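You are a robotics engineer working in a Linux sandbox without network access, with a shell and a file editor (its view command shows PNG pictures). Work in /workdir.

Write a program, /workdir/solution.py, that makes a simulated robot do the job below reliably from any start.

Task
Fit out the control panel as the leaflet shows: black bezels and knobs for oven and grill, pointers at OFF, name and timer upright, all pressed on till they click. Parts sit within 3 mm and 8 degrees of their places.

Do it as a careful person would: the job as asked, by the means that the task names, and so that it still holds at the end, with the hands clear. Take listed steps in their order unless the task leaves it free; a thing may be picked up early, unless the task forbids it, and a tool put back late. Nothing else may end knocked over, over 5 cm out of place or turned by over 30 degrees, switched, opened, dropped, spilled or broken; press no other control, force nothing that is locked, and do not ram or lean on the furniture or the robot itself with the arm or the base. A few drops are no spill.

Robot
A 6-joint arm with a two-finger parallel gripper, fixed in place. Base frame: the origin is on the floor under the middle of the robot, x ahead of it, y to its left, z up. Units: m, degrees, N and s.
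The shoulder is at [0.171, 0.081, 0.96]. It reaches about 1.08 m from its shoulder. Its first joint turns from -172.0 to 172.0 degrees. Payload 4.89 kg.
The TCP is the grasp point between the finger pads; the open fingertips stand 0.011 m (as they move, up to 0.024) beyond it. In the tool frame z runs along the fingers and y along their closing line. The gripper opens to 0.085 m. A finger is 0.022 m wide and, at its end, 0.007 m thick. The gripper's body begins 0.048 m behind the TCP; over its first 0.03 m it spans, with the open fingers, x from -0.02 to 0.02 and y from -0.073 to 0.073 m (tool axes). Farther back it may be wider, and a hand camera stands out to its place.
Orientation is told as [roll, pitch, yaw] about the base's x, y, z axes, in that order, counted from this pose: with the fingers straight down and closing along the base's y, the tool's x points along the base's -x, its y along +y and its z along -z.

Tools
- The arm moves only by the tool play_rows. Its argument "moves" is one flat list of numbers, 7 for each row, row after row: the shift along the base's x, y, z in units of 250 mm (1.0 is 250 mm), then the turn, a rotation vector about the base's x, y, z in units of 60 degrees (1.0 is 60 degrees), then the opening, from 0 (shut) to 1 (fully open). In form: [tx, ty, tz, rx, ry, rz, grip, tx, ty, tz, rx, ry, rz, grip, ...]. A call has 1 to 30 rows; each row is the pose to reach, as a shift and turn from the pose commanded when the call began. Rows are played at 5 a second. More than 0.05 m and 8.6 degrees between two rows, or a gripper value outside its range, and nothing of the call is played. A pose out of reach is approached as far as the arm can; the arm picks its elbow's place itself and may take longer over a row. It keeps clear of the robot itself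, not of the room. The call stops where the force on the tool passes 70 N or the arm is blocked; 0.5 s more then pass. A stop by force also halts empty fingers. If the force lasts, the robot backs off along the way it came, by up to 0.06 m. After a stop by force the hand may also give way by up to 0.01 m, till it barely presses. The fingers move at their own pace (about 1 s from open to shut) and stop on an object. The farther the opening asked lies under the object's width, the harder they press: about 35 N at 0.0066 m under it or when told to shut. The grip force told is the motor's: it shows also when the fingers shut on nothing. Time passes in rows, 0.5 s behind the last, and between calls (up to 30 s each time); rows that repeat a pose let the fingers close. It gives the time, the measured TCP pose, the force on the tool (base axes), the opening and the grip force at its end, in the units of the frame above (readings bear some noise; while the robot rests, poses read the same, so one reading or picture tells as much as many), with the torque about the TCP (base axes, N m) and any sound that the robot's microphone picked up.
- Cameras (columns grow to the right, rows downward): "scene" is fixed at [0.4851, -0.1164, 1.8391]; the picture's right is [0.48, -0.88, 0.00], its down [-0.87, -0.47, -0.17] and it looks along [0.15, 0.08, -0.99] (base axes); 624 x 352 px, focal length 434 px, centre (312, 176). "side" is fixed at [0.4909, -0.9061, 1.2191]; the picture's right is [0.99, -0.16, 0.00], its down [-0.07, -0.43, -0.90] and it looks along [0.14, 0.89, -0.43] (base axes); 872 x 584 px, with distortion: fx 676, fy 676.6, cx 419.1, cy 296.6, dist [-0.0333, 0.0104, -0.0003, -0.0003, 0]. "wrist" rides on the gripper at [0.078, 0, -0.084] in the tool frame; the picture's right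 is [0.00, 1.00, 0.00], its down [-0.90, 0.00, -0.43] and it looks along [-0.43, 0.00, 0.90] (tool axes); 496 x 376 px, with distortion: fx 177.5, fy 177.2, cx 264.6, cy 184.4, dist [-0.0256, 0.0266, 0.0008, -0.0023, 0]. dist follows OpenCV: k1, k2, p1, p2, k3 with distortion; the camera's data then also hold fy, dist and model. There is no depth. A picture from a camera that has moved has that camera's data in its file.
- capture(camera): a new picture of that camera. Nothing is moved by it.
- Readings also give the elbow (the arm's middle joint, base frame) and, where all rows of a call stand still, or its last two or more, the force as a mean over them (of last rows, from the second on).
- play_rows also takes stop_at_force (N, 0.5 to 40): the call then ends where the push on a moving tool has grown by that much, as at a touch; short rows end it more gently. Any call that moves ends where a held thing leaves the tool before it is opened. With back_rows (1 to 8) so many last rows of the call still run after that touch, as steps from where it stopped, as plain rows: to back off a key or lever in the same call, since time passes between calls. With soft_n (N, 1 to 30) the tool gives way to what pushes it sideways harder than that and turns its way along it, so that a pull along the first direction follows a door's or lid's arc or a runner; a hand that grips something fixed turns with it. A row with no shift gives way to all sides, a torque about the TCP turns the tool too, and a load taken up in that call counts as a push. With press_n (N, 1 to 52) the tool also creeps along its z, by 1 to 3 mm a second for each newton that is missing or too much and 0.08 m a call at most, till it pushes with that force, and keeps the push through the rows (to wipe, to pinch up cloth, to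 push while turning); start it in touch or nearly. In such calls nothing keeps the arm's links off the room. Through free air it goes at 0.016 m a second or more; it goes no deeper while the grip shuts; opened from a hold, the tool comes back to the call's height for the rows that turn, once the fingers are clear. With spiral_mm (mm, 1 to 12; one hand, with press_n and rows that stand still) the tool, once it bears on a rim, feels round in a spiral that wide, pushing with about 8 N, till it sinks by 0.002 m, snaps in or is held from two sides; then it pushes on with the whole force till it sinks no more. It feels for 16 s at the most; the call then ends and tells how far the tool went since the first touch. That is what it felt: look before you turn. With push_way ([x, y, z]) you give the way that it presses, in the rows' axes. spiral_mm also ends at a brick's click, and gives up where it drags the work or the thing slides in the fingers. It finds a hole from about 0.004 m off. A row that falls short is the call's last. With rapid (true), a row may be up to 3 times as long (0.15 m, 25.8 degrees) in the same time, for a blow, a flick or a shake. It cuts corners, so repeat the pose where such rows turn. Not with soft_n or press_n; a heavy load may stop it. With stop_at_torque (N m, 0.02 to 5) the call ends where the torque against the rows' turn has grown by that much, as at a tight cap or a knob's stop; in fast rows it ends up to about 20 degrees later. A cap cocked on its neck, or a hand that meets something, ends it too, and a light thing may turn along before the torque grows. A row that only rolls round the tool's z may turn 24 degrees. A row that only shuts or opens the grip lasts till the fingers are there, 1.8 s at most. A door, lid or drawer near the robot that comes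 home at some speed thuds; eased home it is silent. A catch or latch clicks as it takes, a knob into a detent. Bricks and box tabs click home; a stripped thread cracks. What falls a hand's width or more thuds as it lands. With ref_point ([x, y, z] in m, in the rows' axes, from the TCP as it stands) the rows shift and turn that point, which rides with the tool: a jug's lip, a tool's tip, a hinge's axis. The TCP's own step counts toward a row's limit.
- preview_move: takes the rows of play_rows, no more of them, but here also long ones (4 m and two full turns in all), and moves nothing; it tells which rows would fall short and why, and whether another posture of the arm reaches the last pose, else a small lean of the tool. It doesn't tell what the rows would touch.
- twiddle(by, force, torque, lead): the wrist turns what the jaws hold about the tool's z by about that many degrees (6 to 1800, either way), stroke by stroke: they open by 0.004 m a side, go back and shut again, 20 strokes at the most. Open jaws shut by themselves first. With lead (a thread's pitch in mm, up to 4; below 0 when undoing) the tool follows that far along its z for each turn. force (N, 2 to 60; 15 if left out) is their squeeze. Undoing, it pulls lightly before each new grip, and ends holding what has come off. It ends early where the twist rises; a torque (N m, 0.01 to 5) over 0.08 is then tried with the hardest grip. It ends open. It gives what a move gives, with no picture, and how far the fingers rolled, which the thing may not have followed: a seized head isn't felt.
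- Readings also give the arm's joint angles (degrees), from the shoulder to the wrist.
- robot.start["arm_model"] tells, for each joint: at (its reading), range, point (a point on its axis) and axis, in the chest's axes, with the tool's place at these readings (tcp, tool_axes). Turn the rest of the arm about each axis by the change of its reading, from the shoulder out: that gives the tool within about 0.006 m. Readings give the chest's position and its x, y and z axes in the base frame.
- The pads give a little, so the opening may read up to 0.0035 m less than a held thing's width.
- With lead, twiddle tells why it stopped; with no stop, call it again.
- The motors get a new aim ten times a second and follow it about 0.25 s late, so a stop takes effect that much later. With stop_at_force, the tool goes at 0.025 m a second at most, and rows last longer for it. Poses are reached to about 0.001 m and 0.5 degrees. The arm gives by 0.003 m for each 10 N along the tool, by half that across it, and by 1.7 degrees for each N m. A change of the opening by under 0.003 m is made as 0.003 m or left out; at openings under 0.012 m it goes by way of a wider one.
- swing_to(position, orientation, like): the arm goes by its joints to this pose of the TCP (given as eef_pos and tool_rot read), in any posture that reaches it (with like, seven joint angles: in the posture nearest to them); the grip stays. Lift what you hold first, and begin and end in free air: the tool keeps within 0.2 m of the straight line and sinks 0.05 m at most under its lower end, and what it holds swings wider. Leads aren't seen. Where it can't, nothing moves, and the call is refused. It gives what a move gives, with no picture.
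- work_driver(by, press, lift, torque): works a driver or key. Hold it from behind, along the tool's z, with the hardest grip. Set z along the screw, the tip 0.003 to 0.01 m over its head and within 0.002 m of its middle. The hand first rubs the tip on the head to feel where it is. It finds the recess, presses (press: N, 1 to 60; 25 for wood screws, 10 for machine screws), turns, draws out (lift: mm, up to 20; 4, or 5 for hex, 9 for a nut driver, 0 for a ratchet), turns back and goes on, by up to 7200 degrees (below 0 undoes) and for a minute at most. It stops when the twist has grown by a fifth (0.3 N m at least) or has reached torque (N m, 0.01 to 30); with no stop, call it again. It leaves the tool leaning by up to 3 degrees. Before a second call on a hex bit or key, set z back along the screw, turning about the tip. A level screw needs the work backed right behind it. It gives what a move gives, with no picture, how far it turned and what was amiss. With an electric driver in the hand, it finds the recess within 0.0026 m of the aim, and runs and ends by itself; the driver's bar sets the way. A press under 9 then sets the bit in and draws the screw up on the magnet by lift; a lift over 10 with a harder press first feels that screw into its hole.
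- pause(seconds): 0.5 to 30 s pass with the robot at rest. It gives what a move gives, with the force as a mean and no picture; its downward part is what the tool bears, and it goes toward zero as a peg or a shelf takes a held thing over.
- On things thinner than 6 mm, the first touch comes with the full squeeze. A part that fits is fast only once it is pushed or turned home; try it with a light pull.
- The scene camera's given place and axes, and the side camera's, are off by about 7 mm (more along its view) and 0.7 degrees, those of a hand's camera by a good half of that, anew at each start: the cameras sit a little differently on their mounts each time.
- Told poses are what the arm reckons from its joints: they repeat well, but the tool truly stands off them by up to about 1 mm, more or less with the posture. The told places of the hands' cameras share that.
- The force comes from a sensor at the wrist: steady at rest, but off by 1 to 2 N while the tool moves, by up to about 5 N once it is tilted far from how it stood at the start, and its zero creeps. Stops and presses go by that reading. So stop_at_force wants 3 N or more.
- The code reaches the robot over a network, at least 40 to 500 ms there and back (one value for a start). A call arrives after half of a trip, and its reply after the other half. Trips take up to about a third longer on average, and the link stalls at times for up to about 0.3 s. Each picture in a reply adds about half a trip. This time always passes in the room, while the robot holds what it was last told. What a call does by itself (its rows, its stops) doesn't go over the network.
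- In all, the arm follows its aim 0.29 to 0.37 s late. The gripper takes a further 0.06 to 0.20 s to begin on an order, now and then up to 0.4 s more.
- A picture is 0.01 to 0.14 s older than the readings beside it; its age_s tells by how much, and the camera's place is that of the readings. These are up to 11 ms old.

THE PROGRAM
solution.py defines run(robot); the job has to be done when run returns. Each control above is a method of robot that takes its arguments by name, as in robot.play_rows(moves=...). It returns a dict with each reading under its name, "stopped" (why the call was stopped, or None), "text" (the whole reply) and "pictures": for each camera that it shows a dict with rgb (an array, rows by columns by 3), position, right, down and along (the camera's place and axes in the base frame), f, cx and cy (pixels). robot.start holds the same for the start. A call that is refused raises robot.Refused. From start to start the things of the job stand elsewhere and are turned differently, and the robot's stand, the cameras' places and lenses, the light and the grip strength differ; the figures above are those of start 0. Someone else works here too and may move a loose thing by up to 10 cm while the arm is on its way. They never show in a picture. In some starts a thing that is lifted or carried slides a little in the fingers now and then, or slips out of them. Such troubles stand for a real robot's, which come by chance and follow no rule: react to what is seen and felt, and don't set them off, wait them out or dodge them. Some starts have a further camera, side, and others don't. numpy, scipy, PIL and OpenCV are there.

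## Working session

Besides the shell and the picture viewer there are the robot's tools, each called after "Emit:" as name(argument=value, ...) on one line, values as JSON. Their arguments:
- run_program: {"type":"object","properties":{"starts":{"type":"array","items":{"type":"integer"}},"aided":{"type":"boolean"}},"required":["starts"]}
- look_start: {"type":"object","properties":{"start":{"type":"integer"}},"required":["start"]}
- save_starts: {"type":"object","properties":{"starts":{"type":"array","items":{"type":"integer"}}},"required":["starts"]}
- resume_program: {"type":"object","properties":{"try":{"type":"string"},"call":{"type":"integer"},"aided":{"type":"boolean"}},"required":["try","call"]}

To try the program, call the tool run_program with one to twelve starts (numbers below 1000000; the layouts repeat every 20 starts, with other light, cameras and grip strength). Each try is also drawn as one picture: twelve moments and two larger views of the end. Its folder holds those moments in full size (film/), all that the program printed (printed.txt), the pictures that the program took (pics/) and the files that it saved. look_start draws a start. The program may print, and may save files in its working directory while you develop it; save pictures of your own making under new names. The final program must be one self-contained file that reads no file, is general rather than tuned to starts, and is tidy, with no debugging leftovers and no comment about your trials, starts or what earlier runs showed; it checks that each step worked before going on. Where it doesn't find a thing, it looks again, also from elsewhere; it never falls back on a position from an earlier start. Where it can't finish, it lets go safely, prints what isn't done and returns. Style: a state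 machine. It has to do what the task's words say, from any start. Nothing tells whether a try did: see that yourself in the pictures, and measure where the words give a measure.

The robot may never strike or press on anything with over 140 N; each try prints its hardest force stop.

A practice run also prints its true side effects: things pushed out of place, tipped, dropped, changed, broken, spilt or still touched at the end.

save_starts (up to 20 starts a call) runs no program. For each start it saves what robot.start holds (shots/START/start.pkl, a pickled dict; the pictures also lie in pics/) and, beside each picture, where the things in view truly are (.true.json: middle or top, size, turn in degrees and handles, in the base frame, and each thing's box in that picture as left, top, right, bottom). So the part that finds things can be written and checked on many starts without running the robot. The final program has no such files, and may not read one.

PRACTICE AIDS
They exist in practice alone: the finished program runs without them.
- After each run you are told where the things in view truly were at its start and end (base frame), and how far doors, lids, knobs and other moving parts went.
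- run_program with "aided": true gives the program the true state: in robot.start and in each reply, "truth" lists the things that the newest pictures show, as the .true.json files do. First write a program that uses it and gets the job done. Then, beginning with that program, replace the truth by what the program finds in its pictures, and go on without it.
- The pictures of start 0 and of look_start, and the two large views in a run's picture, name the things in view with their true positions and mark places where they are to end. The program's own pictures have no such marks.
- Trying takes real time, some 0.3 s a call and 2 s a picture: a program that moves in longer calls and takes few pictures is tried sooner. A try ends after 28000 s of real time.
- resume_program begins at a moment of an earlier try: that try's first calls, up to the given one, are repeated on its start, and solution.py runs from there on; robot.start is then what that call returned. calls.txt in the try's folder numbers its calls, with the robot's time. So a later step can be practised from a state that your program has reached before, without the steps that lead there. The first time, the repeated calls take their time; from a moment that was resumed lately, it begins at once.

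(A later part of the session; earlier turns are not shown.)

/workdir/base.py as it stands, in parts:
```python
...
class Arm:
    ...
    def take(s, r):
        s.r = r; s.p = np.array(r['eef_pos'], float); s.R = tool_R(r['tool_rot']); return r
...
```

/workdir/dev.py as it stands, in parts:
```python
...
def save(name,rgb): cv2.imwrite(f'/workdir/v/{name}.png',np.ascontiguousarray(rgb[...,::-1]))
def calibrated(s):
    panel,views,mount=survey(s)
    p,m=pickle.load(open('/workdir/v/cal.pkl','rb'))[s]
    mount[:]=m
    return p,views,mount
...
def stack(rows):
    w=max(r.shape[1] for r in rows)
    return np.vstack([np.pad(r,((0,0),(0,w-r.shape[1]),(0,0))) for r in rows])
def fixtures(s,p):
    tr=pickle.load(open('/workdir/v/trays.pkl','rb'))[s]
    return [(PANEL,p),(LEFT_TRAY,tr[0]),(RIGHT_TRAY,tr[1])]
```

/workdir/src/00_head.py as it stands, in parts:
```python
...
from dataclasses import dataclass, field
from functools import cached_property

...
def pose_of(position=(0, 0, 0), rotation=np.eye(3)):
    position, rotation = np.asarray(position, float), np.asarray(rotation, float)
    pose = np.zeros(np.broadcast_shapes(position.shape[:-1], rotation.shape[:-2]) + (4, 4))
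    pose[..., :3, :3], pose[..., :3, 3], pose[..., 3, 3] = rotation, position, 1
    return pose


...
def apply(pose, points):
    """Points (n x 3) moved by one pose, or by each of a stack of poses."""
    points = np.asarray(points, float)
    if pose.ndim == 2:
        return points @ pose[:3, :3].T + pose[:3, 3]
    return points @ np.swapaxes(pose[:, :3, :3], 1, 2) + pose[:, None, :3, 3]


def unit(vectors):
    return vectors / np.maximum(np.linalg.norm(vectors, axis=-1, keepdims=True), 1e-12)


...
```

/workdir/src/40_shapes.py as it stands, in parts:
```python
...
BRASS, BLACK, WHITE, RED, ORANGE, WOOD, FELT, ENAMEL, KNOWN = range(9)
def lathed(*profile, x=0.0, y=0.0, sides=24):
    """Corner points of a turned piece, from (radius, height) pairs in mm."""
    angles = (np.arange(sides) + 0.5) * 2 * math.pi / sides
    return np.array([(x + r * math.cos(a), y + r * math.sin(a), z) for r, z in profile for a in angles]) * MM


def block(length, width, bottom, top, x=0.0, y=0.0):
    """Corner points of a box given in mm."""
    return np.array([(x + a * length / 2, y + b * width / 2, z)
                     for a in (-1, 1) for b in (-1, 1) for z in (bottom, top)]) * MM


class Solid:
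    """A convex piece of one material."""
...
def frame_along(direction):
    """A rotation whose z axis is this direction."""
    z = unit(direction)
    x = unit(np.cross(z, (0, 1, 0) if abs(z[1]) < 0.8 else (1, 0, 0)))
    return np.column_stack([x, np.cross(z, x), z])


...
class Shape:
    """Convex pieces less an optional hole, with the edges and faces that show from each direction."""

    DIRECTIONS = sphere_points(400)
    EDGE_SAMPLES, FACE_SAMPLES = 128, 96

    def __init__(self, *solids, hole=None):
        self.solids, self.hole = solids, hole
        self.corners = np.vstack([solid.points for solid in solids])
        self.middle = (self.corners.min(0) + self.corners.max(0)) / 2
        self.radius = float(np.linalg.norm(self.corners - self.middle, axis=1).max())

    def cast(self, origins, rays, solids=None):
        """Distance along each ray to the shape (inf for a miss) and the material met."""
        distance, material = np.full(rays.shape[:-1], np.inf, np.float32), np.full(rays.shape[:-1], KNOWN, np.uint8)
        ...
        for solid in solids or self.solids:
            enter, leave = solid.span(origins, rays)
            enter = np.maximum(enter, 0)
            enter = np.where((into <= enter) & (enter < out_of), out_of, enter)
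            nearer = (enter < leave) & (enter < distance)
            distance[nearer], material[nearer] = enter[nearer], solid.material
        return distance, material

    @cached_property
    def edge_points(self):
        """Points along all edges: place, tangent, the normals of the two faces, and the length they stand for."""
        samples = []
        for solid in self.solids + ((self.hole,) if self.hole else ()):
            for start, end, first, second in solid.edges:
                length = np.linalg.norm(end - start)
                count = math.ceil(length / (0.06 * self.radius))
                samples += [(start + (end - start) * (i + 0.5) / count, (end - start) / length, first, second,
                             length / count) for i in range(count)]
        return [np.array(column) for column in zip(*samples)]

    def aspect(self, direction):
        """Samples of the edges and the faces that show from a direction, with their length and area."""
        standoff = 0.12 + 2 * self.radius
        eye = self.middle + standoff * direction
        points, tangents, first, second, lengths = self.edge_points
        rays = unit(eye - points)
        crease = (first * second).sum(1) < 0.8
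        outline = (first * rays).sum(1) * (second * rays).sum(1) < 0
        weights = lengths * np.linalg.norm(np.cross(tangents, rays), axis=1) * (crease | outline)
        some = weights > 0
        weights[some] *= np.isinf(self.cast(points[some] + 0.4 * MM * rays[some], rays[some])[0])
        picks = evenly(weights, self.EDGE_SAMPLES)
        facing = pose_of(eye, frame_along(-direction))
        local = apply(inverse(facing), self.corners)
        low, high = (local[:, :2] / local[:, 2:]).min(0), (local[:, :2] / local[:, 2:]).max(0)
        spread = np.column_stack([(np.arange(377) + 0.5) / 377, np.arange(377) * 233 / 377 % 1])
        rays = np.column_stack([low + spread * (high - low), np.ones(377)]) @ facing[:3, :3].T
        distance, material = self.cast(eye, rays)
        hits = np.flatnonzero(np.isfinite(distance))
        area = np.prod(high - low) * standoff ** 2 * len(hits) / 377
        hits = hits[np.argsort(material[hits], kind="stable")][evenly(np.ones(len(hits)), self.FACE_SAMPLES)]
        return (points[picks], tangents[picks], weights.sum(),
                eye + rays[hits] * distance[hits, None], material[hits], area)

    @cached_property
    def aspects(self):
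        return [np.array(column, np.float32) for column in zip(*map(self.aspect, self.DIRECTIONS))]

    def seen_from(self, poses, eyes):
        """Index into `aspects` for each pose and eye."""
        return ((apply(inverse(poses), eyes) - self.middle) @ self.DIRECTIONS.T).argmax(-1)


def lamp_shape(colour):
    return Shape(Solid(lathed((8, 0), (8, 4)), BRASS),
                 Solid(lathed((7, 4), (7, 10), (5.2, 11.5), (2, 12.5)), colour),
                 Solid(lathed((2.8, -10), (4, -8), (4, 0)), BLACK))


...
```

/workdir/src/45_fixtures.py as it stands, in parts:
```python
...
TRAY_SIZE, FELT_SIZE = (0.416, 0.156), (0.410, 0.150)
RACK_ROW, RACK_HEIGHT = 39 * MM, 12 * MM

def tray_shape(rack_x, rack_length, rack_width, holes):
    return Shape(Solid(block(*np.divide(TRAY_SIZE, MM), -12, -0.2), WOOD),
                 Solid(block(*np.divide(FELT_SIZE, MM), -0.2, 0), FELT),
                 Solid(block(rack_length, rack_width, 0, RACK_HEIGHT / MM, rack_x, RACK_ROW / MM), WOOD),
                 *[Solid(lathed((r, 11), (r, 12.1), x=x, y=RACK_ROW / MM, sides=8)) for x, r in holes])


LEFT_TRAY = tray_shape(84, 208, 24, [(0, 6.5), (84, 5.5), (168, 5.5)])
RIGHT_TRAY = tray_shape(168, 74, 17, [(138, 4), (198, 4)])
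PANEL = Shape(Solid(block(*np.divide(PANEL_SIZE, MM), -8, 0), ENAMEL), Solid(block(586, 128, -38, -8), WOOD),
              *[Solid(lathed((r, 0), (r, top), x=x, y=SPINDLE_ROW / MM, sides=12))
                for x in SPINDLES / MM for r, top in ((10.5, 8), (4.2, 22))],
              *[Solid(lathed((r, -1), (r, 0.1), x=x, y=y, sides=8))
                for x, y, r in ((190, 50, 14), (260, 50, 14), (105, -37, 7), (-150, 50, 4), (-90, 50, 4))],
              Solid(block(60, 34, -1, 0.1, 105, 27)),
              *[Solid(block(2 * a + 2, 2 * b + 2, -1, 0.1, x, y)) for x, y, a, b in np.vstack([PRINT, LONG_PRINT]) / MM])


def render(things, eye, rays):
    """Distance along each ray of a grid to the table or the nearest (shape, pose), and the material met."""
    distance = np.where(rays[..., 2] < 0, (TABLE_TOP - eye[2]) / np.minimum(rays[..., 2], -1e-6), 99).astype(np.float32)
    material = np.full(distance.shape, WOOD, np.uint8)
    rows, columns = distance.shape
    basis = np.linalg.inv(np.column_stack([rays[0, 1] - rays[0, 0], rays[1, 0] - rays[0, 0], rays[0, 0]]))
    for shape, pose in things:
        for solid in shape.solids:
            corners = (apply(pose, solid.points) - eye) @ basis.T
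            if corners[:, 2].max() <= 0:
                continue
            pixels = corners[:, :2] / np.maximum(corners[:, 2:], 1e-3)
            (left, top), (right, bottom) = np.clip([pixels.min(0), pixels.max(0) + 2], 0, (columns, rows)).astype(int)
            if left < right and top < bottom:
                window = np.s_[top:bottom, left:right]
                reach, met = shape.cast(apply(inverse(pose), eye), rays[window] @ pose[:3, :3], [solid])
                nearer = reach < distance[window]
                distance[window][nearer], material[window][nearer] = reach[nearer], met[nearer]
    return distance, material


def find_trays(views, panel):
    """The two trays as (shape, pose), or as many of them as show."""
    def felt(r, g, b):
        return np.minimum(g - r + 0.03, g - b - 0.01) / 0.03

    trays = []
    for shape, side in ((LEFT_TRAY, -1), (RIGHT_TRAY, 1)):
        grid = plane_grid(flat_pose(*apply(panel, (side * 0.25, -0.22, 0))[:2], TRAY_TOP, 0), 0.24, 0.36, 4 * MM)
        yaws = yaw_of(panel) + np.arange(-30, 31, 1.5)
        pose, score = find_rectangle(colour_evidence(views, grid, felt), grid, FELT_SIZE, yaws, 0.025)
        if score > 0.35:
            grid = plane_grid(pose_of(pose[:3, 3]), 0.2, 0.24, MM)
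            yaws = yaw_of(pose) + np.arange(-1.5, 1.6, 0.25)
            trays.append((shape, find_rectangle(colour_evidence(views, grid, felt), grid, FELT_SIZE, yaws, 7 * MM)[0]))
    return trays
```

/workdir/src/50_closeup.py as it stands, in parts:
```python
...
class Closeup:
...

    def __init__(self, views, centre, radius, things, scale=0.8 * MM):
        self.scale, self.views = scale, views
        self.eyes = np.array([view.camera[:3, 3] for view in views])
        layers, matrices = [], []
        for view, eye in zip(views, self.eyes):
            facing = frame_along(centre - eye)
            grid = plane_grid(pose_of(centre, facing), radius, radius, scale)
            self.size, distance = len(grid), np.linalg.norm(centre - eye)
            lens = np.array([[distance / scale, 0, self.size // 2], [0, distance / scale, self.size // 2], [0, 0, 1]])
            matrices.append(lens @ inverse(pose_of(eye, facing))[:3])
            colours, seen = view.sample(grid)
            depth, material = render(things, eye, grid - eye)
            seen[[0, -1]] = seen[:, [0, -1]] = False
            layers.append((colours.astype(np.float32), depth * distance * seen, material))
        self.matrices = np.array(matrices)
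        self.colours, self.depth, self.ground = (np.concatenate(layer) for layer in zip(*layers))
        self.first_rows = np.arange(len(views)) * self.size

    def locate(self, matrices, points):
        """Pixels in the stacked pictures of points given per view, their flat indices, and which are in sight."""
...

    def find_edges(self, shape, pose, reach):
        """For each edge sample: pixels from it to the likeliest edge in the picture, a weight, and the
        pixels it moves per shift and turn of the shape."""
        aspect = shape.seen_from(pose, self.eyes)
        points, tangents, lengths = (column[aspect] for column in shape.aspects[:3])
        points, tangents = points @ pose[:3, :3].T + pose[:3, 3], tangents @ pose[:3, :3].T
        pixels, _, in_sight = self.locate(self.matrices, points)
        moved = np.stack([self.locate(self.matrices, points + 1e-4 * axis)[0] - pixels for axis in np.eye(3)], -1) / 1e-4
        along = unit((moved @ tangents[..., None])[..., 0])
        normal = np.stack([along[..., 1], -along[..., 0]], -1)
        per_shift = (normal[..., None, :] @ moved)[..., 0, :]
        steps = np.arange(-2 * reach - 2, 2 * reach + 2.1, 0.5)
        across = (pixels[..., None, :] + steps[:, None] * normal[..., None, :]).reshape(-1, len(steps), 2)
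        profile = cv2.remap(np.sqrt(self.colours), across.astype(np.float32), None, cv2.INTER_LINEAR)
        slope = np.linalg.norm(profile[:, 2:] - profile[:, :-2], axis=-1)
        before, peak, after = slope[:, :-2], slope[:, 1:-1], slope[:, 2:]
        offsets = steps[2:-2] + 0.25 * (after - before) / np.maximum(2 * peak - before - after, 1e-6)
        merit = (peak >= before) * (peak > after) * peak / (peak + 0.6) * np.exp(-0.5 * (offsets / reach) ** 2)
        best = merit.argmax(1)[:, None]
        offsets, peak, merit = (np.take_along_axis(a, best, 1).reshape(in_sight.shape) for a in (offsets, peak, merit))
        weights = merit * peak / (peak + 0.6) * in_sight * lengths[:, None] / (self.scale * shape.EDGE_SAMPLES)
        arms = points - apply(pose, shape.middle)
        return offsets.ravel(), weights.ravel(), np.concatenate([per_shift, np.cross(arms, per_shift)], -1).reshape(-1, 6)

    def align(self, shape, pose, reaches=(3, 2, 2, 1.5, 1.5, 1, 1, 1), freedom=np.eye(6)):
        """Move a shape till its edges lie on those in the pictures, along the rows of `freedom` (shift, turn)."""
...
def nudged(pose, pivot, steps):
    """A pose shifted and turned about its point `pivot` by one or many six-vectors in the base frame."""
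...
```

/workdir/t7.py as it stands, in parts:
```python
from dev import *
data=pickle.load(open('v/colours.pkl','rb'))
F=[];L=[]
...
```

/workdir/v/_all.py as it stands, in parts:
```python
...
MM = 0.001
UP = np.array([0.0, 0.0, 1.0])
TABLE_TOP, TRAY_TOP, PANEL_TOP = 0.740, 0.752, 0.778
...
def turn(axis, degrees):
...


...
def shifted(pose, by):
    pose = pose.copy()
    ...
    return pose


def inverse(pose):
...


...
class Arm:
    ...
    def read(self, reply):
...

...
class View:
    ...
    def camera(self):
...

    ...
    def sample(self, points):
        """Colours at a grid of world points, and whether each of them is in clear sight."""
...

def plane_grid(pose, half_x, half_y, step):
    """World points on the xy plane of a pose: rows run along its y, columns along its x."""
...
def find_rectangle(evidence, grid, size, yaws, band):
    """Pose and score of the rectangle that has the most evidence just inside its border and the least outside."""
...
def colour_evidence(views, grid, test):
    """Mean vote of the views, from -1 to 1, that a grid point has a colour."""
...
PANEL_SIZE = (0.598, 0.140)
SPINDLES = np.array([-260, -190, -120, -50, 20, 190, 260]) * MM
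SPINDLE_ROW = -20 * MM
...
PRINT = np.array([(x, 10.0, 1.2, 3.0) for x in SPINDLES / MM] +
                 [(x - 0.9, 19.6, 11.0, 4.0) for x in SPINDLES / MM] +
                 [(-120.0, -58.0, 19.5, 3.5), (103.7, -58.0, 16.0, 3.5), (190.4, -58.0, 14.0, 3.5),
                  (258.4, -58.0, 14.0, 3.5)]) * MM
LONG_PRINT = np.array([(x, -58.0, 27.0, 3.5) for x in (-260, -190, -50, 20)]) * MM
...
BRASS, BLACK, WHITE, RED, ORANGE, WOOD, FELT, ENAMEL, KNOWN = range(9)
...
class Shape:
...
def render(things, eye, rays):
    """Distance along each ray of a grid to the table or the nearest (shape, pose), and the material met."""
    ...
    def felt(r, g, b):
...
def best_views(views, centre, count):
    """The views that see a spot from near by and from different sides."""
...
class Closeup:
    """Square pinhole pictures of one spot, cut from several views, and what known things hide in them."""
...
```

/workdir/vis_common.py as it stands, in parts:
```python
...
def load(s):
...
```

View /workdir/v/a.png

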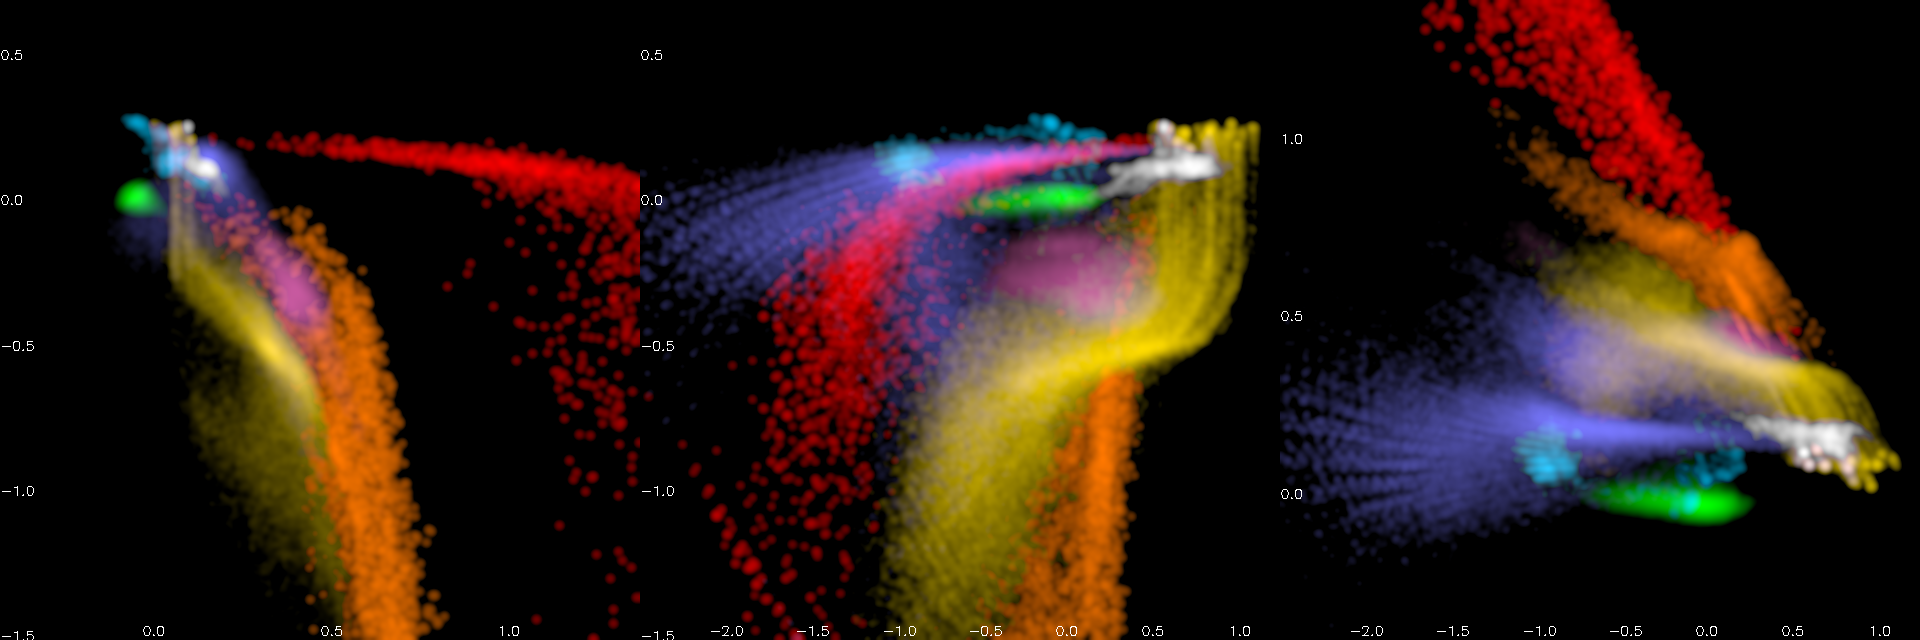

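```bash
cd /workdir; cat > gmm.py <<'E'
import numpy as np
def feats(c,ref):
    l=np.log((c+8)/(ref+8)); a=l[...,0]-l[...,1]
    return np.stack([a,l[...,2]-l[...,1]+a,l[...,1]],-1)
def em(X,k,floor=(0.025,0.025,0.08),seed=0):
    best=None
    for sd in range(4):
        r=np.random.default_rng(sd); Y=X[r.choice(len(X),min(len(X),12000),replace=False)]
        mu=Y[r.choice(len(Y),k)]; s=np.tile(Y.std(0),(k,1)); w=np.ones(k)/k
        for _ in range(80):
            p=w*np.exp(-0.5*(((Y[:,None]-mu)/s)**2).sum(-1))/s.prod(1)/15.75; t=p.sum(1,keepdims=True)+0.004; q=p/t
            n=q.sum(0); w=n/n.sum(); mu=q.T@Y/n[:,None]; s=np.sqrt(np.maximum(q.T@Y**2/n[:,None]-mu**2,0)+np.square(floor))
        ll=np.log(t).mean()
        if best is None or ll>best[0]: best=(ll,w,mu,s)
    return best[1:]
NAMES='BRASS BLACK WHITE RED ORANGE WOOD FELT ENAMEL'.split()
def table(F,L,ks=(6,4,2,2,3,3,2,2)):
    out=''
    for m,k in enumerate(ks):
        w,mu,s=em(F[L==m],k)
        for i in np.argsort(mu[:,2]):
            out+=f"    ({NAMES[m]}, {w[i]:.2f}, ({mu[i,0]:.2f}, {mu[i,1]:.2f}, {mu[i,2]:.2f}), ({s[i,0]:.3f}, {s[i,1]:.3f}, {s[i,2]:.2f})),\n"
    return out
E
python3 - <<'E'
from dev import *
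from gmm import *
data=pickle.load(open('v/colours.pkl','rb'))
F=[];L=[]
for s,(D,refs) in data.items():
    ref=np.nanmedian(refs[1:,1],0); D=D[D[:,3]!=ENAMEL]
    F.append(feats(D[:,:3],ref)); L.append(D[:,3])
    p,views,m=calibrated(s); fx=fixtures(s,p)
    for u in (-0.22,0,0.15):
        c=apply(p,[u,-0.03,0]); cu=Closeup(best_views(views,c,6),c,0.06,fx)
        k=cv2.erode(((cu.ground==ENAMEL)&(cu.depth>0)).astype(np.uint8),np.ones((3,3)))>0
        x=cu.colours[k][::40]; F.append(feats(x,ref)); L.append(np.full(len(x),ENAMEL))
F=np.vstack(F);L=np.concatenate(L).astype(int)
t=table(F,L); print(t)
open('src/47_colours.py','w').write('''

# ---------------------------------------------------------------- colours

# Each material as Gaussians (share, mean, spread) over the tones() of its colours.
SWATCHES = [
'''+t+''']
TONE_LOW, TONE_STEP, TONE_CELLS = np.array([-0.4, -2.0, -2.4]), np.array([0.025, 0.03, 0.1]), (88, 128, 38)


def tones(colours, felt):
    """Redness, pallor and lightness of colours, relative to the colour of the trays' felt."""
    red, green, blue = np.moveaxis(np.log((colours + 8) / np.float32(felt + 8)), -1, 0)
    return np.stack([red - green, red + blue - 2 * green, green], -1)


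@cache
def likelihoods():
    """How likely each cell of tones is for each material."""
    cells = TONE_LOW + TONE_STEP * (np.indices(TONE_CELLS).reshape(3, -1).T + 0.5)
    table = np.zeros((len(cells), KNOWN), np.float32)
    for material, share, mean, spread in SWATCHES:
        table[:, material] += share * np.exp(-0.5 * (((cells - mean) / spread) ** 2).sum(1)) / np.prod(spread) / 15.75
    return table


def part_evidence(colours, ground, felt):
    """From -1 to 1 for each material of the parts: whether the pixels show it rather than the ground expected."""
    cell = np.clip((tones(colours, felt) - TONE_LOW) / TONE_STEP, 0, np.subtract(TONE_CELLS, 1)).astype(np.int32)
    likely = likelihoods()[np.ravel_multi_index(np.moveaxis(cell, -1, 0), TONE_CELLS)]
    usual = np.take_along_axis(likely, np.clip(ground, WOOD, ENAMEL)[..., None], -1)
    usual += 0.1 * likely[..., WOOD:].sum(-1, keepdims=True)
    odds = np.log((likely[..., :WOOD] + 0.02) / (usual + 0.1 * likely[..., :WOOD].max(-1, keepdims=True) + 0.02))
    return np.clip(odds / 2, -1, 1) * (ground != KNOWN)[..., None]
''')
E
sed -i 's/^from functools import cached_property/from functools import cache, cached_property/' src/00_head.py
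cat >> dev.py <<'E'
def felt_of(s):
    return np.nanmedian(pickle.load(open('/workdir/v/colours.pkl','rb'))[s][1][1:,1],0)
E
python3 - <<'E'
from dev import *
ims=[]
for s in (0,2,4,5,6,7,12,18):
    p,views,m=calibrated(s); fx=fixtures(s,p); felt=felt_of(s); t=time.time()
    grid=plane_grid(p@pose_of((0.02,-0.13,-0.018)),0.54,0.21,0.002)
    tot=np.zeros(grid.shape[:2]+(5,)); cnt=np.full(grid.shape[:2],1e-6)
    for v in views[1:]:
        col,seen=v.sample(grid); eye=v.camera[:3,3]
        w=np.clip(-unit(grid-eye)[...,2]-0.75,0,1)*seen; k=w>0
        d,g=render(fx,eye,grid-eye)
        tot[k]+=part_evidence(col[k].astype(np.float32),g[k],felt)*w[k,None]; cnt+=w
    e=np.clip(tot/cnt[...,None],0,1)
    im=np.clip(e@np.array([(255,220,0),(60,60,255),(255,255,255),(255,0,0),(255,0,255)]),0,255).astype(np.uint8)[::-1]
    ims.append(cv2.resize(im,None,fx=1.5,fy=1.5)); print(time.time()-t)
save('a',np.vstack([np.hstack(ims[i:i+2]) for i in range(0,8,2)]))
E
```

```text
    (BRASS, 0.16, (0.36, -0.46, -0.54), (0.143, 0.210, 0.20)),
    (BRASS, 0.10, (0.50, -0.37, -0.26), (0.079, 0.155, 0.23)),
    (BRASS, 0.25, (0.41, -0.15, -0.09), (0.058, 0.083, 0.21)),
    (BRASS, 0.29, (0.34, -0.11, 0.38), (0.051, 0.056, 0.23)),
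    (BRASS, 0.13, (0.17, -0.04, 0.70), (0.069, 0.099, 0.19)),
    (BRASS, 0.07, (0.11, 0.28, 0.79), (0.043, 0.063, 0.18)),
    (BLACK, 0.12, (0.06, 0.02, -1.37), (0.069, 0.096, 0.34)),
    (BLACK, 0.17, (0.22, 0.19, -0.98), (0.096, 0.082, 0.58)),
    (BLACK, 0.51, (0.19, 0.31, -0.59), (0.041, 0.048, 0.37)),
    (BLACK, 0.20, (0.38, -0.05, -0.49), (0.067, 0.179, 0.33)),
    (WHITE, 0.05, (0.27, 0.19, -0.01), (0.059, 0.053, 0.18)),
    (WHITE, 0.95, (0.16, 0.29, 0.68), (0.042, 0.041, 0.16)),
    (RED, 0.68, (1.59, 1.34, -1.07), (0.173, 0.276, 0.24)),
    (RED, 0.32, (1.03, 1.10, -0.34), (0.172, 0.155, 0.26)),
    (ORANGE, 0.09, (0.81, -0.81, -0.55), (0.065, 0.224, 0.21)),
    (ORANGE, 0.43, (0.68, -0.78, 0.03), (0.049, 0.423, 0.22)),
    (ORANGE, 0.48, (0.53, -0.11, 0.28), (0.087, 0.241, 0.15)),
    (WOOD, 0.05, (0.52, -0.09, -0.70), (0.112, 0.166, 0.27)),
    (WOOD, 0.20, (0.42, 0.17, -0.07), (0.051, 0.056, 0.22)),
    (WOOD, 0.75, (0.40, 0.12, 0.22), (0.048, 0.057, 0.17)),
    (FELT, 0.05, (0.11, 0.05, -0.23), (0.080, 0.055, 0.33)),
    (FELT, 0.95, (-0.01, 0.01, -0.03), (0.033, 0.037, 0.18)),
    (ENAMEL, 0.80, (0.02, 0.27, -0.17), (0.045, 0.036, 0.17)),
    (ENAMEL, 0.20, (0.10, 0.31, 0.05), (0.048, 0.033, 0.30)),

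1.1340625286102295
1.0445997714996338
1.0109858512878418
1.0314462184906006
1.0363342761993408
1.0405828952789307
1.106050729751587
1.146111249923706
```

View /workdir/v/a.png

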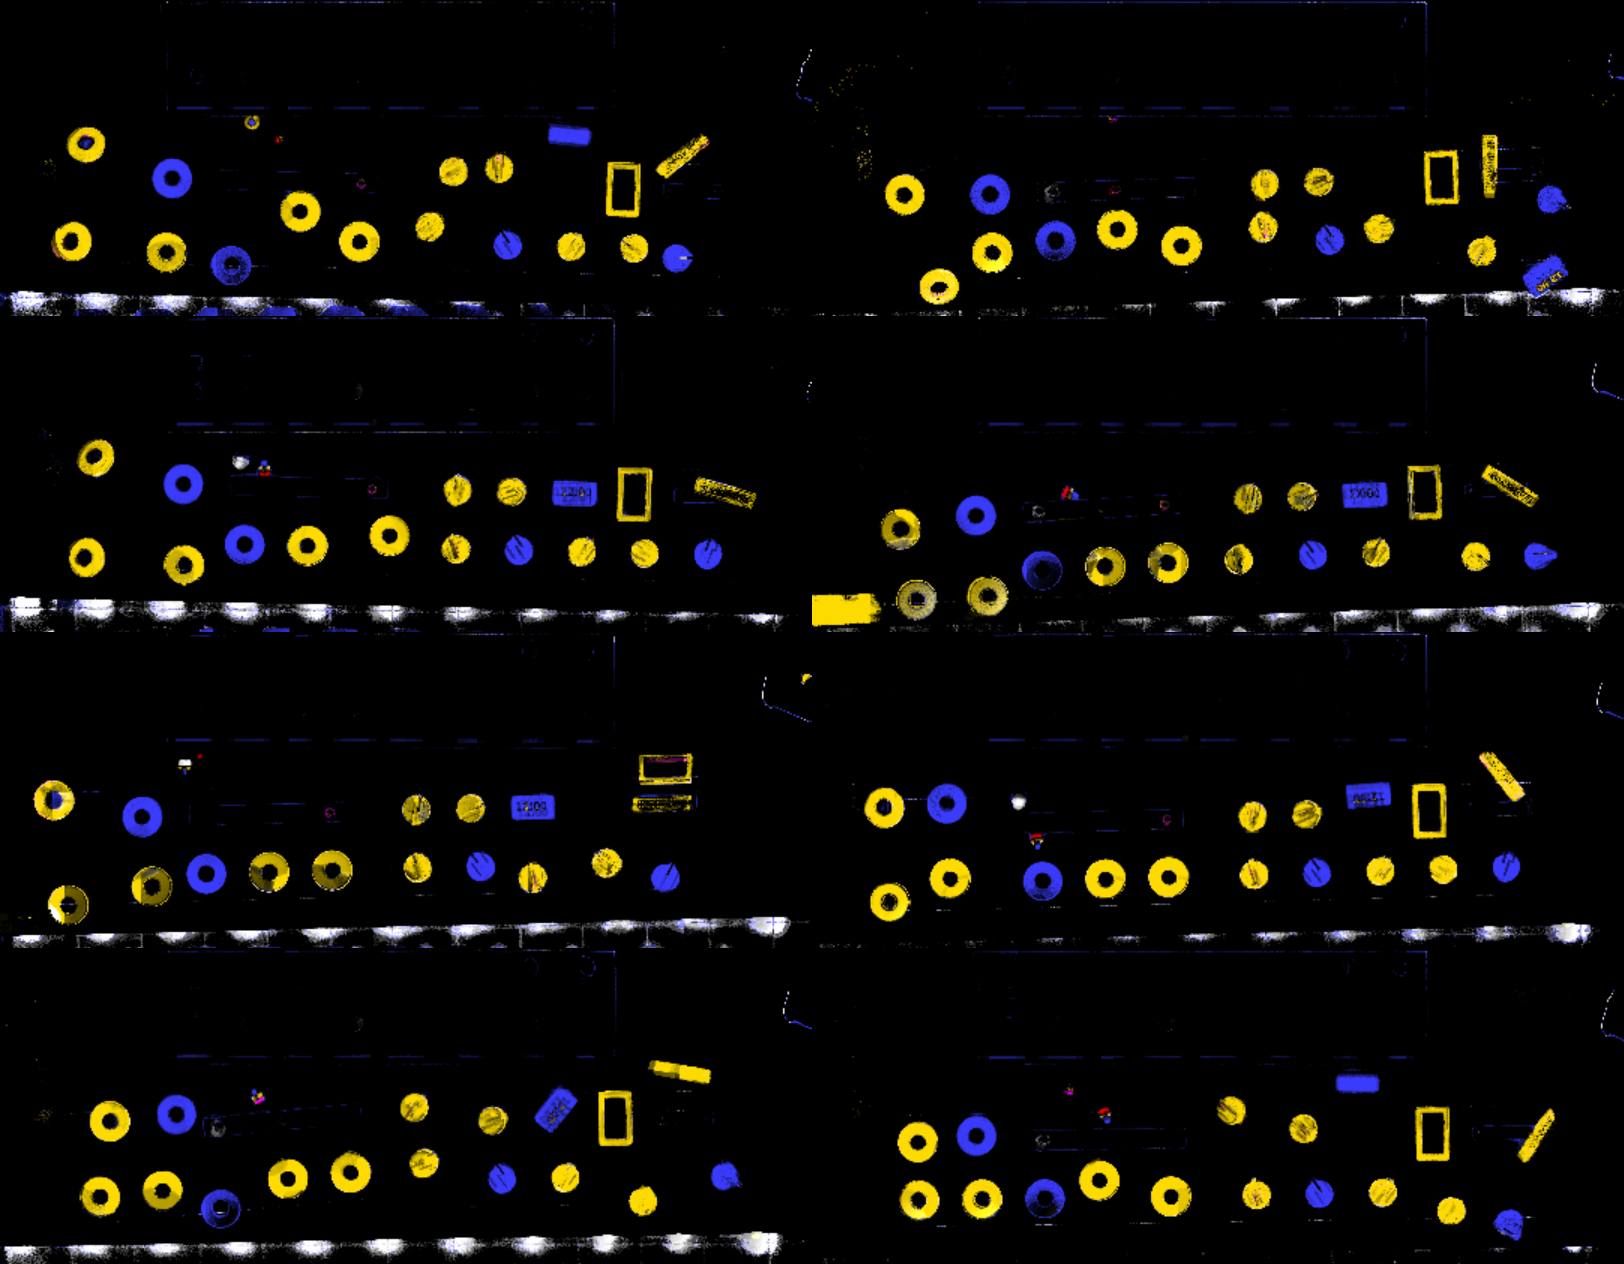

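```bash
cd /workdir; python3 - <<'E'
s=open('/workdir/src/45_fixtures.py').read()
a=s.index("def tray_shape"); b=s.index("def find_trays")
s=s[:a]+'''def tray_shape(rack_x, rack_length, rack_width, holes):
    return Shape(Solid(block(*np.divide(TRAY_SIZE, MM), -12, -0.2), WOOD),
                 Solid(block(*np.divide(FELT_SIZE, MM), -0.2, 0), FELT),
                 Solid(block(rack_length, rack_width, 0, RACK_HEIGHT / MM, rack_x, RACK_ROW / MM), WOOD),
                 *[Solid(lathed((r, 11), (r, 12.1), x=x, y=RACK_ROW / MM, sides=8), BLACK) for x, r in holes])


TABLE = Shape(Solid(block(800, 1600, -20, 0, x=400), WOOD))
LEFT_TRAY = tray_shape(84, 208, 24, [(0, 6.5), (84, 5.5), (168, 5.5)])
RIGHT_TRAY = tray_shape(168, 74, 17, [(138, 4), (198, 4)])
PANEL = Shape(Solid(block(*np.divide(PANEL_SIZE, MM), -8, 0), ENAMEL), Solid(block(586, 128, -38, -8), WOOD),
              *[Solid(lathed((r, 0), (r, top), x=x, y=SPINDLE_ROW / MM, sides=12))
                for x in SPINDLES / MM for r, top in ((10.5, 8), (4.2, 22))],
              *[Solid(lathed((r, -1), (r, top), x=x, y=y, sides=12), colour) for x, y, r, top, colour in (
                  (190, 50, 13, 0.1, ORANGE), (260, 50, 13, 0.1, RED), (190, 50, 7, 0.2, BLACK), (260, 50, 7, 0.2, BLACK),
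                  (105, -37, 6.5, 0.1, WHITE), (-150, 50, 4, 0.1, BLACK), (-90, 50, 4, 0.1, BLACK))],
              Solid(block(60, 34, -1, 0.1, 105, 27), WHITE),
              *[Solid(block(2 * a + 2, 2 * b + 2, -1, 0.1, x, y), WHITE)
                for x, y, a, b in np.vstack([PRINT, LONG_PRINT]) / MM])


def render(things, eye, rays):
    """Distance along each ray of a grid to the nearest of some (shape, pose), and the material met."""
    distance, material = np.full(rays.shape[:2], 99, np.float32), np.full(rays.shape[:2], KNOWN, np.uint8)
    basis = np.linalg.inv(np.column_stack([rays[0, 1] - rays[0, 0], rays[1, 0] - rays[0, 0], rays[0, 0]]))
    for shape, pose in things:
        for solid in shape.solids:
            corners = (apply(pose, solid.points) - eye) @ basis.T
            pixels = corners[:, :2] / np.maximum(corners[:, 2:], 1e-3)
            low, high = np.clip([pixels.min(0), pixels.max(0) + 2], 0, distance.shape[::-1]).astype(int)
            if corners[:, 2].max() > 0 and (low < high).all():
                window = np.s_[low[1]:high[1], low[0]:high[0]]
                reach, met = shape.cast(apply(inverse(pose), eye), rays[window] @ pose[:3, :3], [solid])
                nearer = reach < distance[window]
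                distance[window][nearer] = reach[nearer]
                material[window][nearer] = KNOWN if shape.loose else met[nearer]
    return distance, material


def greenness(r, g, b):
    return np.minimum(g - r + 0.03, g - b - 0.01) / 0.03


def felt_colour(views, trays):
    """The colour in which the felt shows, which tells the brightness and cast of the hand's camera."""
    samples = [view.sample(plane_grid(pose, 0.2, 0.07, 0.005)) for view in views for _, pose in trays]
    colours = np.vstack([colours[seen] for colours, seen in samples]).astype(np.float32)
    return np.median(colours[greenness(*colours.T / (colours.sum(1) + 1)) > 0.5], axis=0)


'''+s[b:]
s=s.replace('''    def felt(r, g, b):
        return np.minimum(g - r + 0.03, g - b - 0.01) / 0.03

''','')
s=s.replace('''        pose, score = find_rectangle(colour_evidence(views, grid, felt), grid, FELT_SIZE, yaws, 0.025)''','''        pose, score = find_rectangle(colour_evidence(views, grid, greenness), grid, FELT_SIZE, yaws, 0.025)''')
s=s.replace('''            trays.append((shape, find_rectangle(colour_evidence(views, grid, felt), grid, FELT_SIZE, yaws, 7 * MM)[0]))''','''            pose, _ = find_rectangle(colour_evidence(views, grid, greenness), grid, FELT_SIZE, yaws, 7 * MM)
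            trays.append((shape, pose))''')
open('/workdir/src/45_fixtures.py','w').write(s)

s=open('/workdir/src/40_shapes.py').read()
s=s.replace('''    def __init__(self, *solids, hole=None):
        self.solids, self.hole = solids, hole
''','''    loose = False

    def __init__(self, *solids, hole=None):
        self.solids, self.hole = solids, hole
''').replace("FACE_SAMPLES = 128, 96\n\n    loose","FACE_SAMPLES = 128, 96\n    loose")
s=s[:s.index("def lamp_shape")].rstrip()+"\n"
open('/workdir/src/40_shapes.py','w').write(s)

s=open('/workdir/src/47_colours.py').read()
s=s.replace("np.take_along_axis(likely, np.clip(ground, WOOD, ENAMEL)[..., None], -1)","np.take_along_axis(likely, np.minimum(ground, ENAMEL)[..., None], -1)")
open('/workdir/src/47_colours.py','w').write(s)
E
cat > src/42_parts.py <<'E'


# ---------------------------------------------------------------- the parts
# A part's frame is that of the panel once it is fitted: z out of the panel, y toward OFF and the top of its print.

class Kind(Shape):
    """One kind of part.

    `ups` are the directions in its frame that may point up as it lies about.  `twins` are the turns that leave
    it as good as it was, or None where any turn about its z does."""

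    loose = True

    def __init__(self, name, *solids, hole=None, ups, twins=(np.eye(3),)):
        super().__init__(*solids, hole=hole)
        self.name, self.ups, self.twins = name, np.array(ups, float), twins

    @cached_property
    def lying(self):
        """Poses, one for each way of lying on the plane z = 0 with the middle over the origin."""
        poses = []
        for up in self.ups:
            for yaw in range(0, 1 if self.twins is None and abs(up[2]) == 1 else 360, 20):
                rotation = turn(UP, yaw) @ frame_along(up).T
                offset = -rotation @ self.middle
                poses.append(pose_of((*offset[:2], -(self.corners @ rotation[2]).min()), rotation))
        return np.array(poses)


HALF_TURN = (np.eye(3), turn(UP, 180))
FACE_UP, FACE_DOWN, ON_END, ON_SIDE, ON_OTHER_SIDE = (0, 0, 1), (0, 0, -1), (1, 0, 0), (0, 1, 0), (0, -1, 0)


def lamp_kind(name, colour):
    return Kind(name, Solid(lathed((8, 0), (8, 4)), BRASS),
                Solid(lathed((7, 4), (7, 10), (5.2, 11.5), (2, 12.5)), colour),
                Solid(lathed((2.8, -10), (4, -8), (4, 0)), BLACK), ups=[FACE_UP, ON_SIDE], twins=None)


def bezel_kind(name, colour):
    return Kind(name, Solid(lathed((27, 0), (27, 7), (25, 9), sides=36), colour),
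                hole=Solid(lathed((11, -0.05), (11, 9.05))), ups=[FACE_UP, ON_SIDE], twins=None)


def knob_kind(name, colour, stripe):
    bar = [(side * (x - inset), y - math.copysign(inset, y), z) for z, inset in ((14, 0), (28, 0.7))
           for x, y in ((6.5, -17), (6.5, 9), (2.6, 21.2)) for side in (-1, 1)]
    return Kind(name, Solid(lathed((19.5, 0), (19.5, 3.5)), colour),
                Solid(lathed((18, 3.5), (18, 12), (16.5, 14)), colour), Solid(np.array(bar) * MM, colour),
                Solid(block(3, 19, 27.9, 28.1, y=9.5), stripe),
                ups=[FACE_UP, FACE_DOWN, (1, 0, -1), (-1, 0, -1), ON_SIDE, ON_OTHER_SIDE])


BUTTON = Kind("button", Solid(lathed((11, 0), (11, 4)), BRASS), Solid(lathed((10, 4), (10, 11.5), (6, 13)), WHITE),
              Solid(lathed((4, -10), (5, -8), (5, 0)), BLACK), ups=[FACE_UP, FACE_DOWN, ON_SIDE], twins=None)
TIMER = Kind("timer", Solid(block(56, 30, 0, 22), BLACK), ups=[FACE_UP, ON_SIDE, ON_END])
NAME = Kind("name plate", Solid(block(80, 20, 0, 8), BRASS),
            *[Solid(lathed((2.5, -10), (2.5, 0), x=x, sides=12), BRASS) for x in (-30, 30)],
            ups=[FACE_UP, FACE_DOWN, ON_SIDE, (0, 1, 1)])
FRAME = Kind("timer frame", Solid(block(69, 43, 0, 11), BRASS), hole=Solid(block(57, 31, -0.05, 11.05)),
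             ups=[FACE_UP, ON_SIDE], twins=HALF_TURN)
RED_LAMP, ORANGE_LAMP = lamp_kind("red lamp", RED), lamp_kind("orange lamp", ORANGE)
BLACK_BEZEL, BRASS_BEZEL = bezel_kind("black bezel", BLACK), bezel_kind("brass bezel", BRASS)
BLACK_KNOB, BRASS_KNOB = knob_kind("black knob", BLACK, WHITE), knob_kind("brass knob", BRASS, BLACK)
KINDS = [BUTTON, TIMER, RED_LAMP, ORANGE_LAMP, NAME, BLACK_BEZEL, BRASS_BEZEL, FRAME, BLACK_KNOB, BRASS_KNOB]
E
python3 - <<'E'
s=open('/workdir/src/50_closeup.py').read()
s=s.replace("def __init__(self, views, centre, radius, things, scale=0.8 * MM):\n        self.scale, self.views = scale, views","def __init__(self, views, centre, radius, things, felt, scale=0.8 * MM):\n        self.scale, self.felt = scale, felt")
s=s.replace("np.sqrt(self.colours)","self.shades")
s=s.replace("        self.first_rows = np.arange(len(views)) * self.size\n","        self.shades, self.first_rows = np.sqrt(self.colours), np.arange(len(views)) * self.size\n")
s=s.replace('''    def find_edges(''','''    @cached_property
    def evidence(self):
        return cv2.GaussianBlur(part_evidence(self.colours, self.ground, self.felt), (0, 0), 0.7)

    @cached_property
    def grain(self):
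        """Direction (as a doubled angle) and clearness of the edges that no known thing accounts for."""
        dx, dy = (cv2.Sobel(self.shades, -1, *order, scale=1 / 8) for order in ((1, 0), (0, 1)))
        grain = np.stack([(dy * dy - dx * dx).sum(-1), -2 * (dx * dy).sum(-1)], -1)
        grain /= (dx * dx + dy * dy).sum(-1, keepdims=True) + 0.25
        known = cv2.morphologyEx(self.ground, cv2.MORPH_GRADIENT, np.ones((3, 3), np.uint8)) > 0
        grain[known] *= 0.3
        return cv2.GaussianBlur(grain, (0, 0), 0.8)

    def match(self, kind, poses, stride=1):
        """For each pose: how well the colours and the edges agree (-1 to 1), and their sum in square metres."""
        aspect = kind.seen_from(poses, self.eyes)
        matrices = self.matrices @ poses[:, None]
        edges, tangents, faces, materials = (kind.aspects[i][:, stride // 2::stride][aspect] for i in (0, 1, 3, 4))
        lengths, areas = kind.aspects[2][aspect], kind.aspects[5][aspect]
        _, index, faces_seen = self.locate(matrices, faces)
        colour = (self.evidence.take(index * WOOD + materials.astype(np.int32)) * faces_seen).mean(-1)
        _, index, edges_seen = self.locate(matrices, edges)
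        x, y = np.moveaxis(tangents @ np.swapaxes(self.axes[:, :2] @ poses[:, None, :3, :3], -1, -2), -1, 0)
        grain = self.grain.reshape(-1, 2)[index]
        edge = ((grain[..., 0] * (x * x - y * y) + grain[..., 1] * 2 * x * y) / (x * x + y * y + 0.02) * edges_seen).mean(-1)
        return (colour.sum(-1) / np.maximum(faces_seen.mean(-1).sum(-1), 0.2),
                edge.sum(-1) / np.maximum(edges_seen.mean(-1).sum(-1), 0.2),
                (colour * areas + 2.5 * MM * (edge - 0.1 * edges_seen.mean(-1)) * lengths).mean(-1))

    def climb(self, kind, poses, rounds=5):
        """Improve each of some rough poses by a random search."""
        random = np.random.default_rng(0)
        for spread in 0.72 ** np.arange(rounds):
            steps = random.normal(size=(len(poses), 64, 6)) * spread * np.repeat([3.5 * MM, 0.25], 3)
            steps[:, 0] = 0
            trials = np.concatenate([nudged(pose, kind.middle, some) for pose, some in zip(poses, steps)])
            best = np.argsort(-self.match(kind, trials, 2)[2].reshape(len(poses), -1))[:, :5]
            poses = [nudged(pose, kind.middle, np.average(some[picks], 0, (5, 3, 2, 1, 1)))
                     for pose, some, picks in zip(poses, steps, best)]
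        return poses

    def find_edges(''')
s=s.replace("        layers, matrices = [], []\n        for view, eye in zip(views, self.eyes):\n            facing = frame_along(centre - eye)\n","        self.axes = np.array([frame_along(centre - eye).T for eye in self.eyes])\n        layers, matrices = [], []\n        for view, eye, facing in zip(views, self.eyes, np.swapaxes(self.axes, 1, 2)):\n")
open('/workdir/src/50_closeup.py','w').write(s)
E
cat > src/55_search.py <<'E'


# ---------------------------------------------------------------- finding the parts

@dataclass(eq=False)
class Part:
    kind: Kind
    pose: np.ndarray
    colour: float = 0.0
    edges: float = 0.0
    score: float = 0.0

    @property
    def middle(self):
        return apply(self.pose, self.kind.middle)

    @property
    def convincing(self):
        return self.colour > 0.25 and self.edges > 0.2


def fitted(closeup, kind, poses, **options):
    """The best of the parts that these poses settle into."""
    poses = np.array([closeup.align(kind, pose, **options) for pose in poses])
    return max((Part(kind, *values) for values in zip(poses, *closeup.match(kind, poses))), key=lambda part: part.score)


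def ground_heights(things, grid):
    """Heights of the things under the points of a level grid."""
    eye = grid.mean((0, 1)) + 10 * UP
    return np.maximum(eye[2] - 10 * render(things, eye, grid - eye)[0], TABLE_TOP)


def identify(closeup, spot, kinds, things):
    """The part that best accounts for what shows at a spot."""
    rough = []
    for kind in kinds:
        step = max(3 * MM, kind.radius / 6)
        grid = plane_grid(pose_of(spot), kind.radius * 0.8 + 6 * MM, kind.radius * 0.8 + 6 * MM, step)
        grid[..., 2] = cv2.blur(ground_heights(things, grid), (3, 3))
        places = grid[np.linalg.norm((grid - spot)[..., :2], axis=-1) < kind.radius * 0.8 + 7 * MM]
        poses = np.concatenate([shifted(kind.lying, place) for place in places])
        scores = np.concatenate([closeup.match(kind, poses[i:i + 1000], 6)[2] for i in range(0, len(poses), 1000)])
        seeds = []
        for pose in poses[np.argsort(-scores)[:300]]:
            if len(seeds) < 5 and all(differ(kind, pose, seed) > 0.5 * kind.radius for seed in seeds):
                seeds.append(pose)
        rough.append((scores.max(), kind, seeds))
    enough = 0.45 * max(score for score, _, _ in rough)
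    parts = [fitted(closeup, kind, closeup.climb(kind, seeds)) for score, kind, seeds in rough if score > max(enough, 0)]
    return max((part for part in parts if part.convincing), key=lambda part: part.score, default=None)


def differ(kind, a, b):
    """About how far the points of a part lie apart between two poses, leaving aside turns that don't matter."""
    apart = np.linalg.norm(apply(a, kind.middle) - apply(b, kind.middle))
    if kind.twins is None:
        return apart + np.linalg.norm(a[:3, 2] - b[:3, 2]) * kind.radius
    return apart + min(np.linalg.norm(a[:3, :3] @ twin - b[:3, :3]) for twin in kind.twins) * kind.radius / math.sqrt(2)


def unexplained(views, grid, things, felt):
    """Evidence for each material of the parts at the points of a grid, from the views that look down on them."""
    total, count = np.zeros(grid.shape[:2] + (WOOD,), np.float32), np.full(grid.shape[:2] + (1,), 1e-6, np.float32)
    for view in views:
        rays = grid - view.camera[:3, 3]
        colours, seen = view.sample(grid)
        weights = np.maximum(-unit(rays)[..., 2] - 0.6, 0) ** 3 * seen
        some = weights > 0
        if some.any():
            ground = render(things, view.camera[:3, 3], rays)[1]
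            total[some] += part_evidence(np.float32(colours[some]), ground[some], felt).clip(0) * weights[some, None]
            count[..., 0] += weights
    return total / count


def find_parts(views, grid, things, felt, kinds):
    """The parts of these kinds that show over a grid, beside the known things."""
    step = np.linalg.norm(grid[0, 1] - grid[0, 0])
    evidence = unexplained(views, grid, things, felt)
    evidence = cv2.GaussianBlur(evidence, (0, 0), 3 * MM / step) - cv2.GaussianBlur(evidence, (0, 0), 20 * MM / step)
    parts, misses = [], 0
    while evidence.max() > 0.15 and misses < 12:
        *cell, material = np.unravel_index(evidence.argmax(), evidence.shape)
        spot = grid[tuple(cell)].copy()
        known = things + [(part.kind, part.pose) for part in parts]
        spot[2] = ground_heights(things, plane_grid(pose_of(spot), MM, MM, MM)).max() + 0.01
        candidates = [kind for kind in kinds if material in [solid.material for solid in kind.solids]]
        near = best_views(views, spot, 6)
        part = None
        if candidates and near:
            part = identify(Closeup(near, spot, 0.085, known, felt), spot, candidates, things)
        evidence[np.linalg.norm((grid - spot)[..., :2], axis=-1) < 8 * MM, material] = 0
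        if part is None:
            misses += 1
            continue
        parts.append(part)
        covered = np.uint8(ground_heights([(part.kind, part.pose)], grid) > TABLE_TOP)
        evidence[cv2.dilate(covered, np.ones((2 * round(6 * MM / step) + 1,) * 2, np.uint8)) > 0] = 0
    return parts
E
python3 - <<'E'
s=open('/workdir/dev.py').read()
s=s.replace("    return [(PANEL,p),(LEFT_TRAY,tr[0]),(RIGHT_TRAY,tr[1])]","    return [(TABLE,pose_of((min(tr[0][0,3],tr[1][0,3])-0.115,p[1,3],TABLE_TOP))),(PANEL,p),(LEFT_TRAY,tr[0]),(RIGHT_TRAY,tr[1])]")
s=s[:s.index("def felt_of")]
s+='''COUNT={k:1 for k in KINDS}; COUNT.update({BLACK_BEZEL:2,BLACK_KNOB:2,BRASS_BEZEL:5,BRASS_KNOB:5})
BYNAME={k.name:k for k in KINDS}
'''
open('/workdir/dev.py','w').write(s)
E
cat > t8.py <<'E'
from dev import *
for s in map(int,sys.argv[1:]):
    p,views,m=calibrated(s); fx=fixtures(s,p); views=views[1:]; felt=felt_colour(views,fx[2:]); t=time.time()
    grid=plane_grid(p@pose_of((0.02,-0.13,-0.018)),0.56,0.21,0.002)
    parts=find_parts(views,grid,fx,felt,KINDS)
    pickle.dump([(q.kind.name,q.pose,q.colour,q.edges,q.score) for q in parts],open(f'v/parts{s}.pkl','wb'))
    bad={k.name:sum(q.kind is k for q in parts)-COUNT[k] for k in KINDS if sum(q.kind is k for q in parts)!=COUNT[k]}
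    print(s,round(time.time()-t),bad,'mincol',min((round(float(q.colour),2),q.kind.name) for q in parts),'minedge',min((round(float(q.edges),2),q.kind.name) for q in parts),flush=True)
E
python3 t8.py 0 & python3 t8.py 4; wait
```

```text
0 31 {'red lamp': -1} mincol (0.35, 'button') minedge (0.44, 'orange lamp')
4 32 {} mincol (0.46, 'name plate') minedge (0.37, 'red lamp')
```

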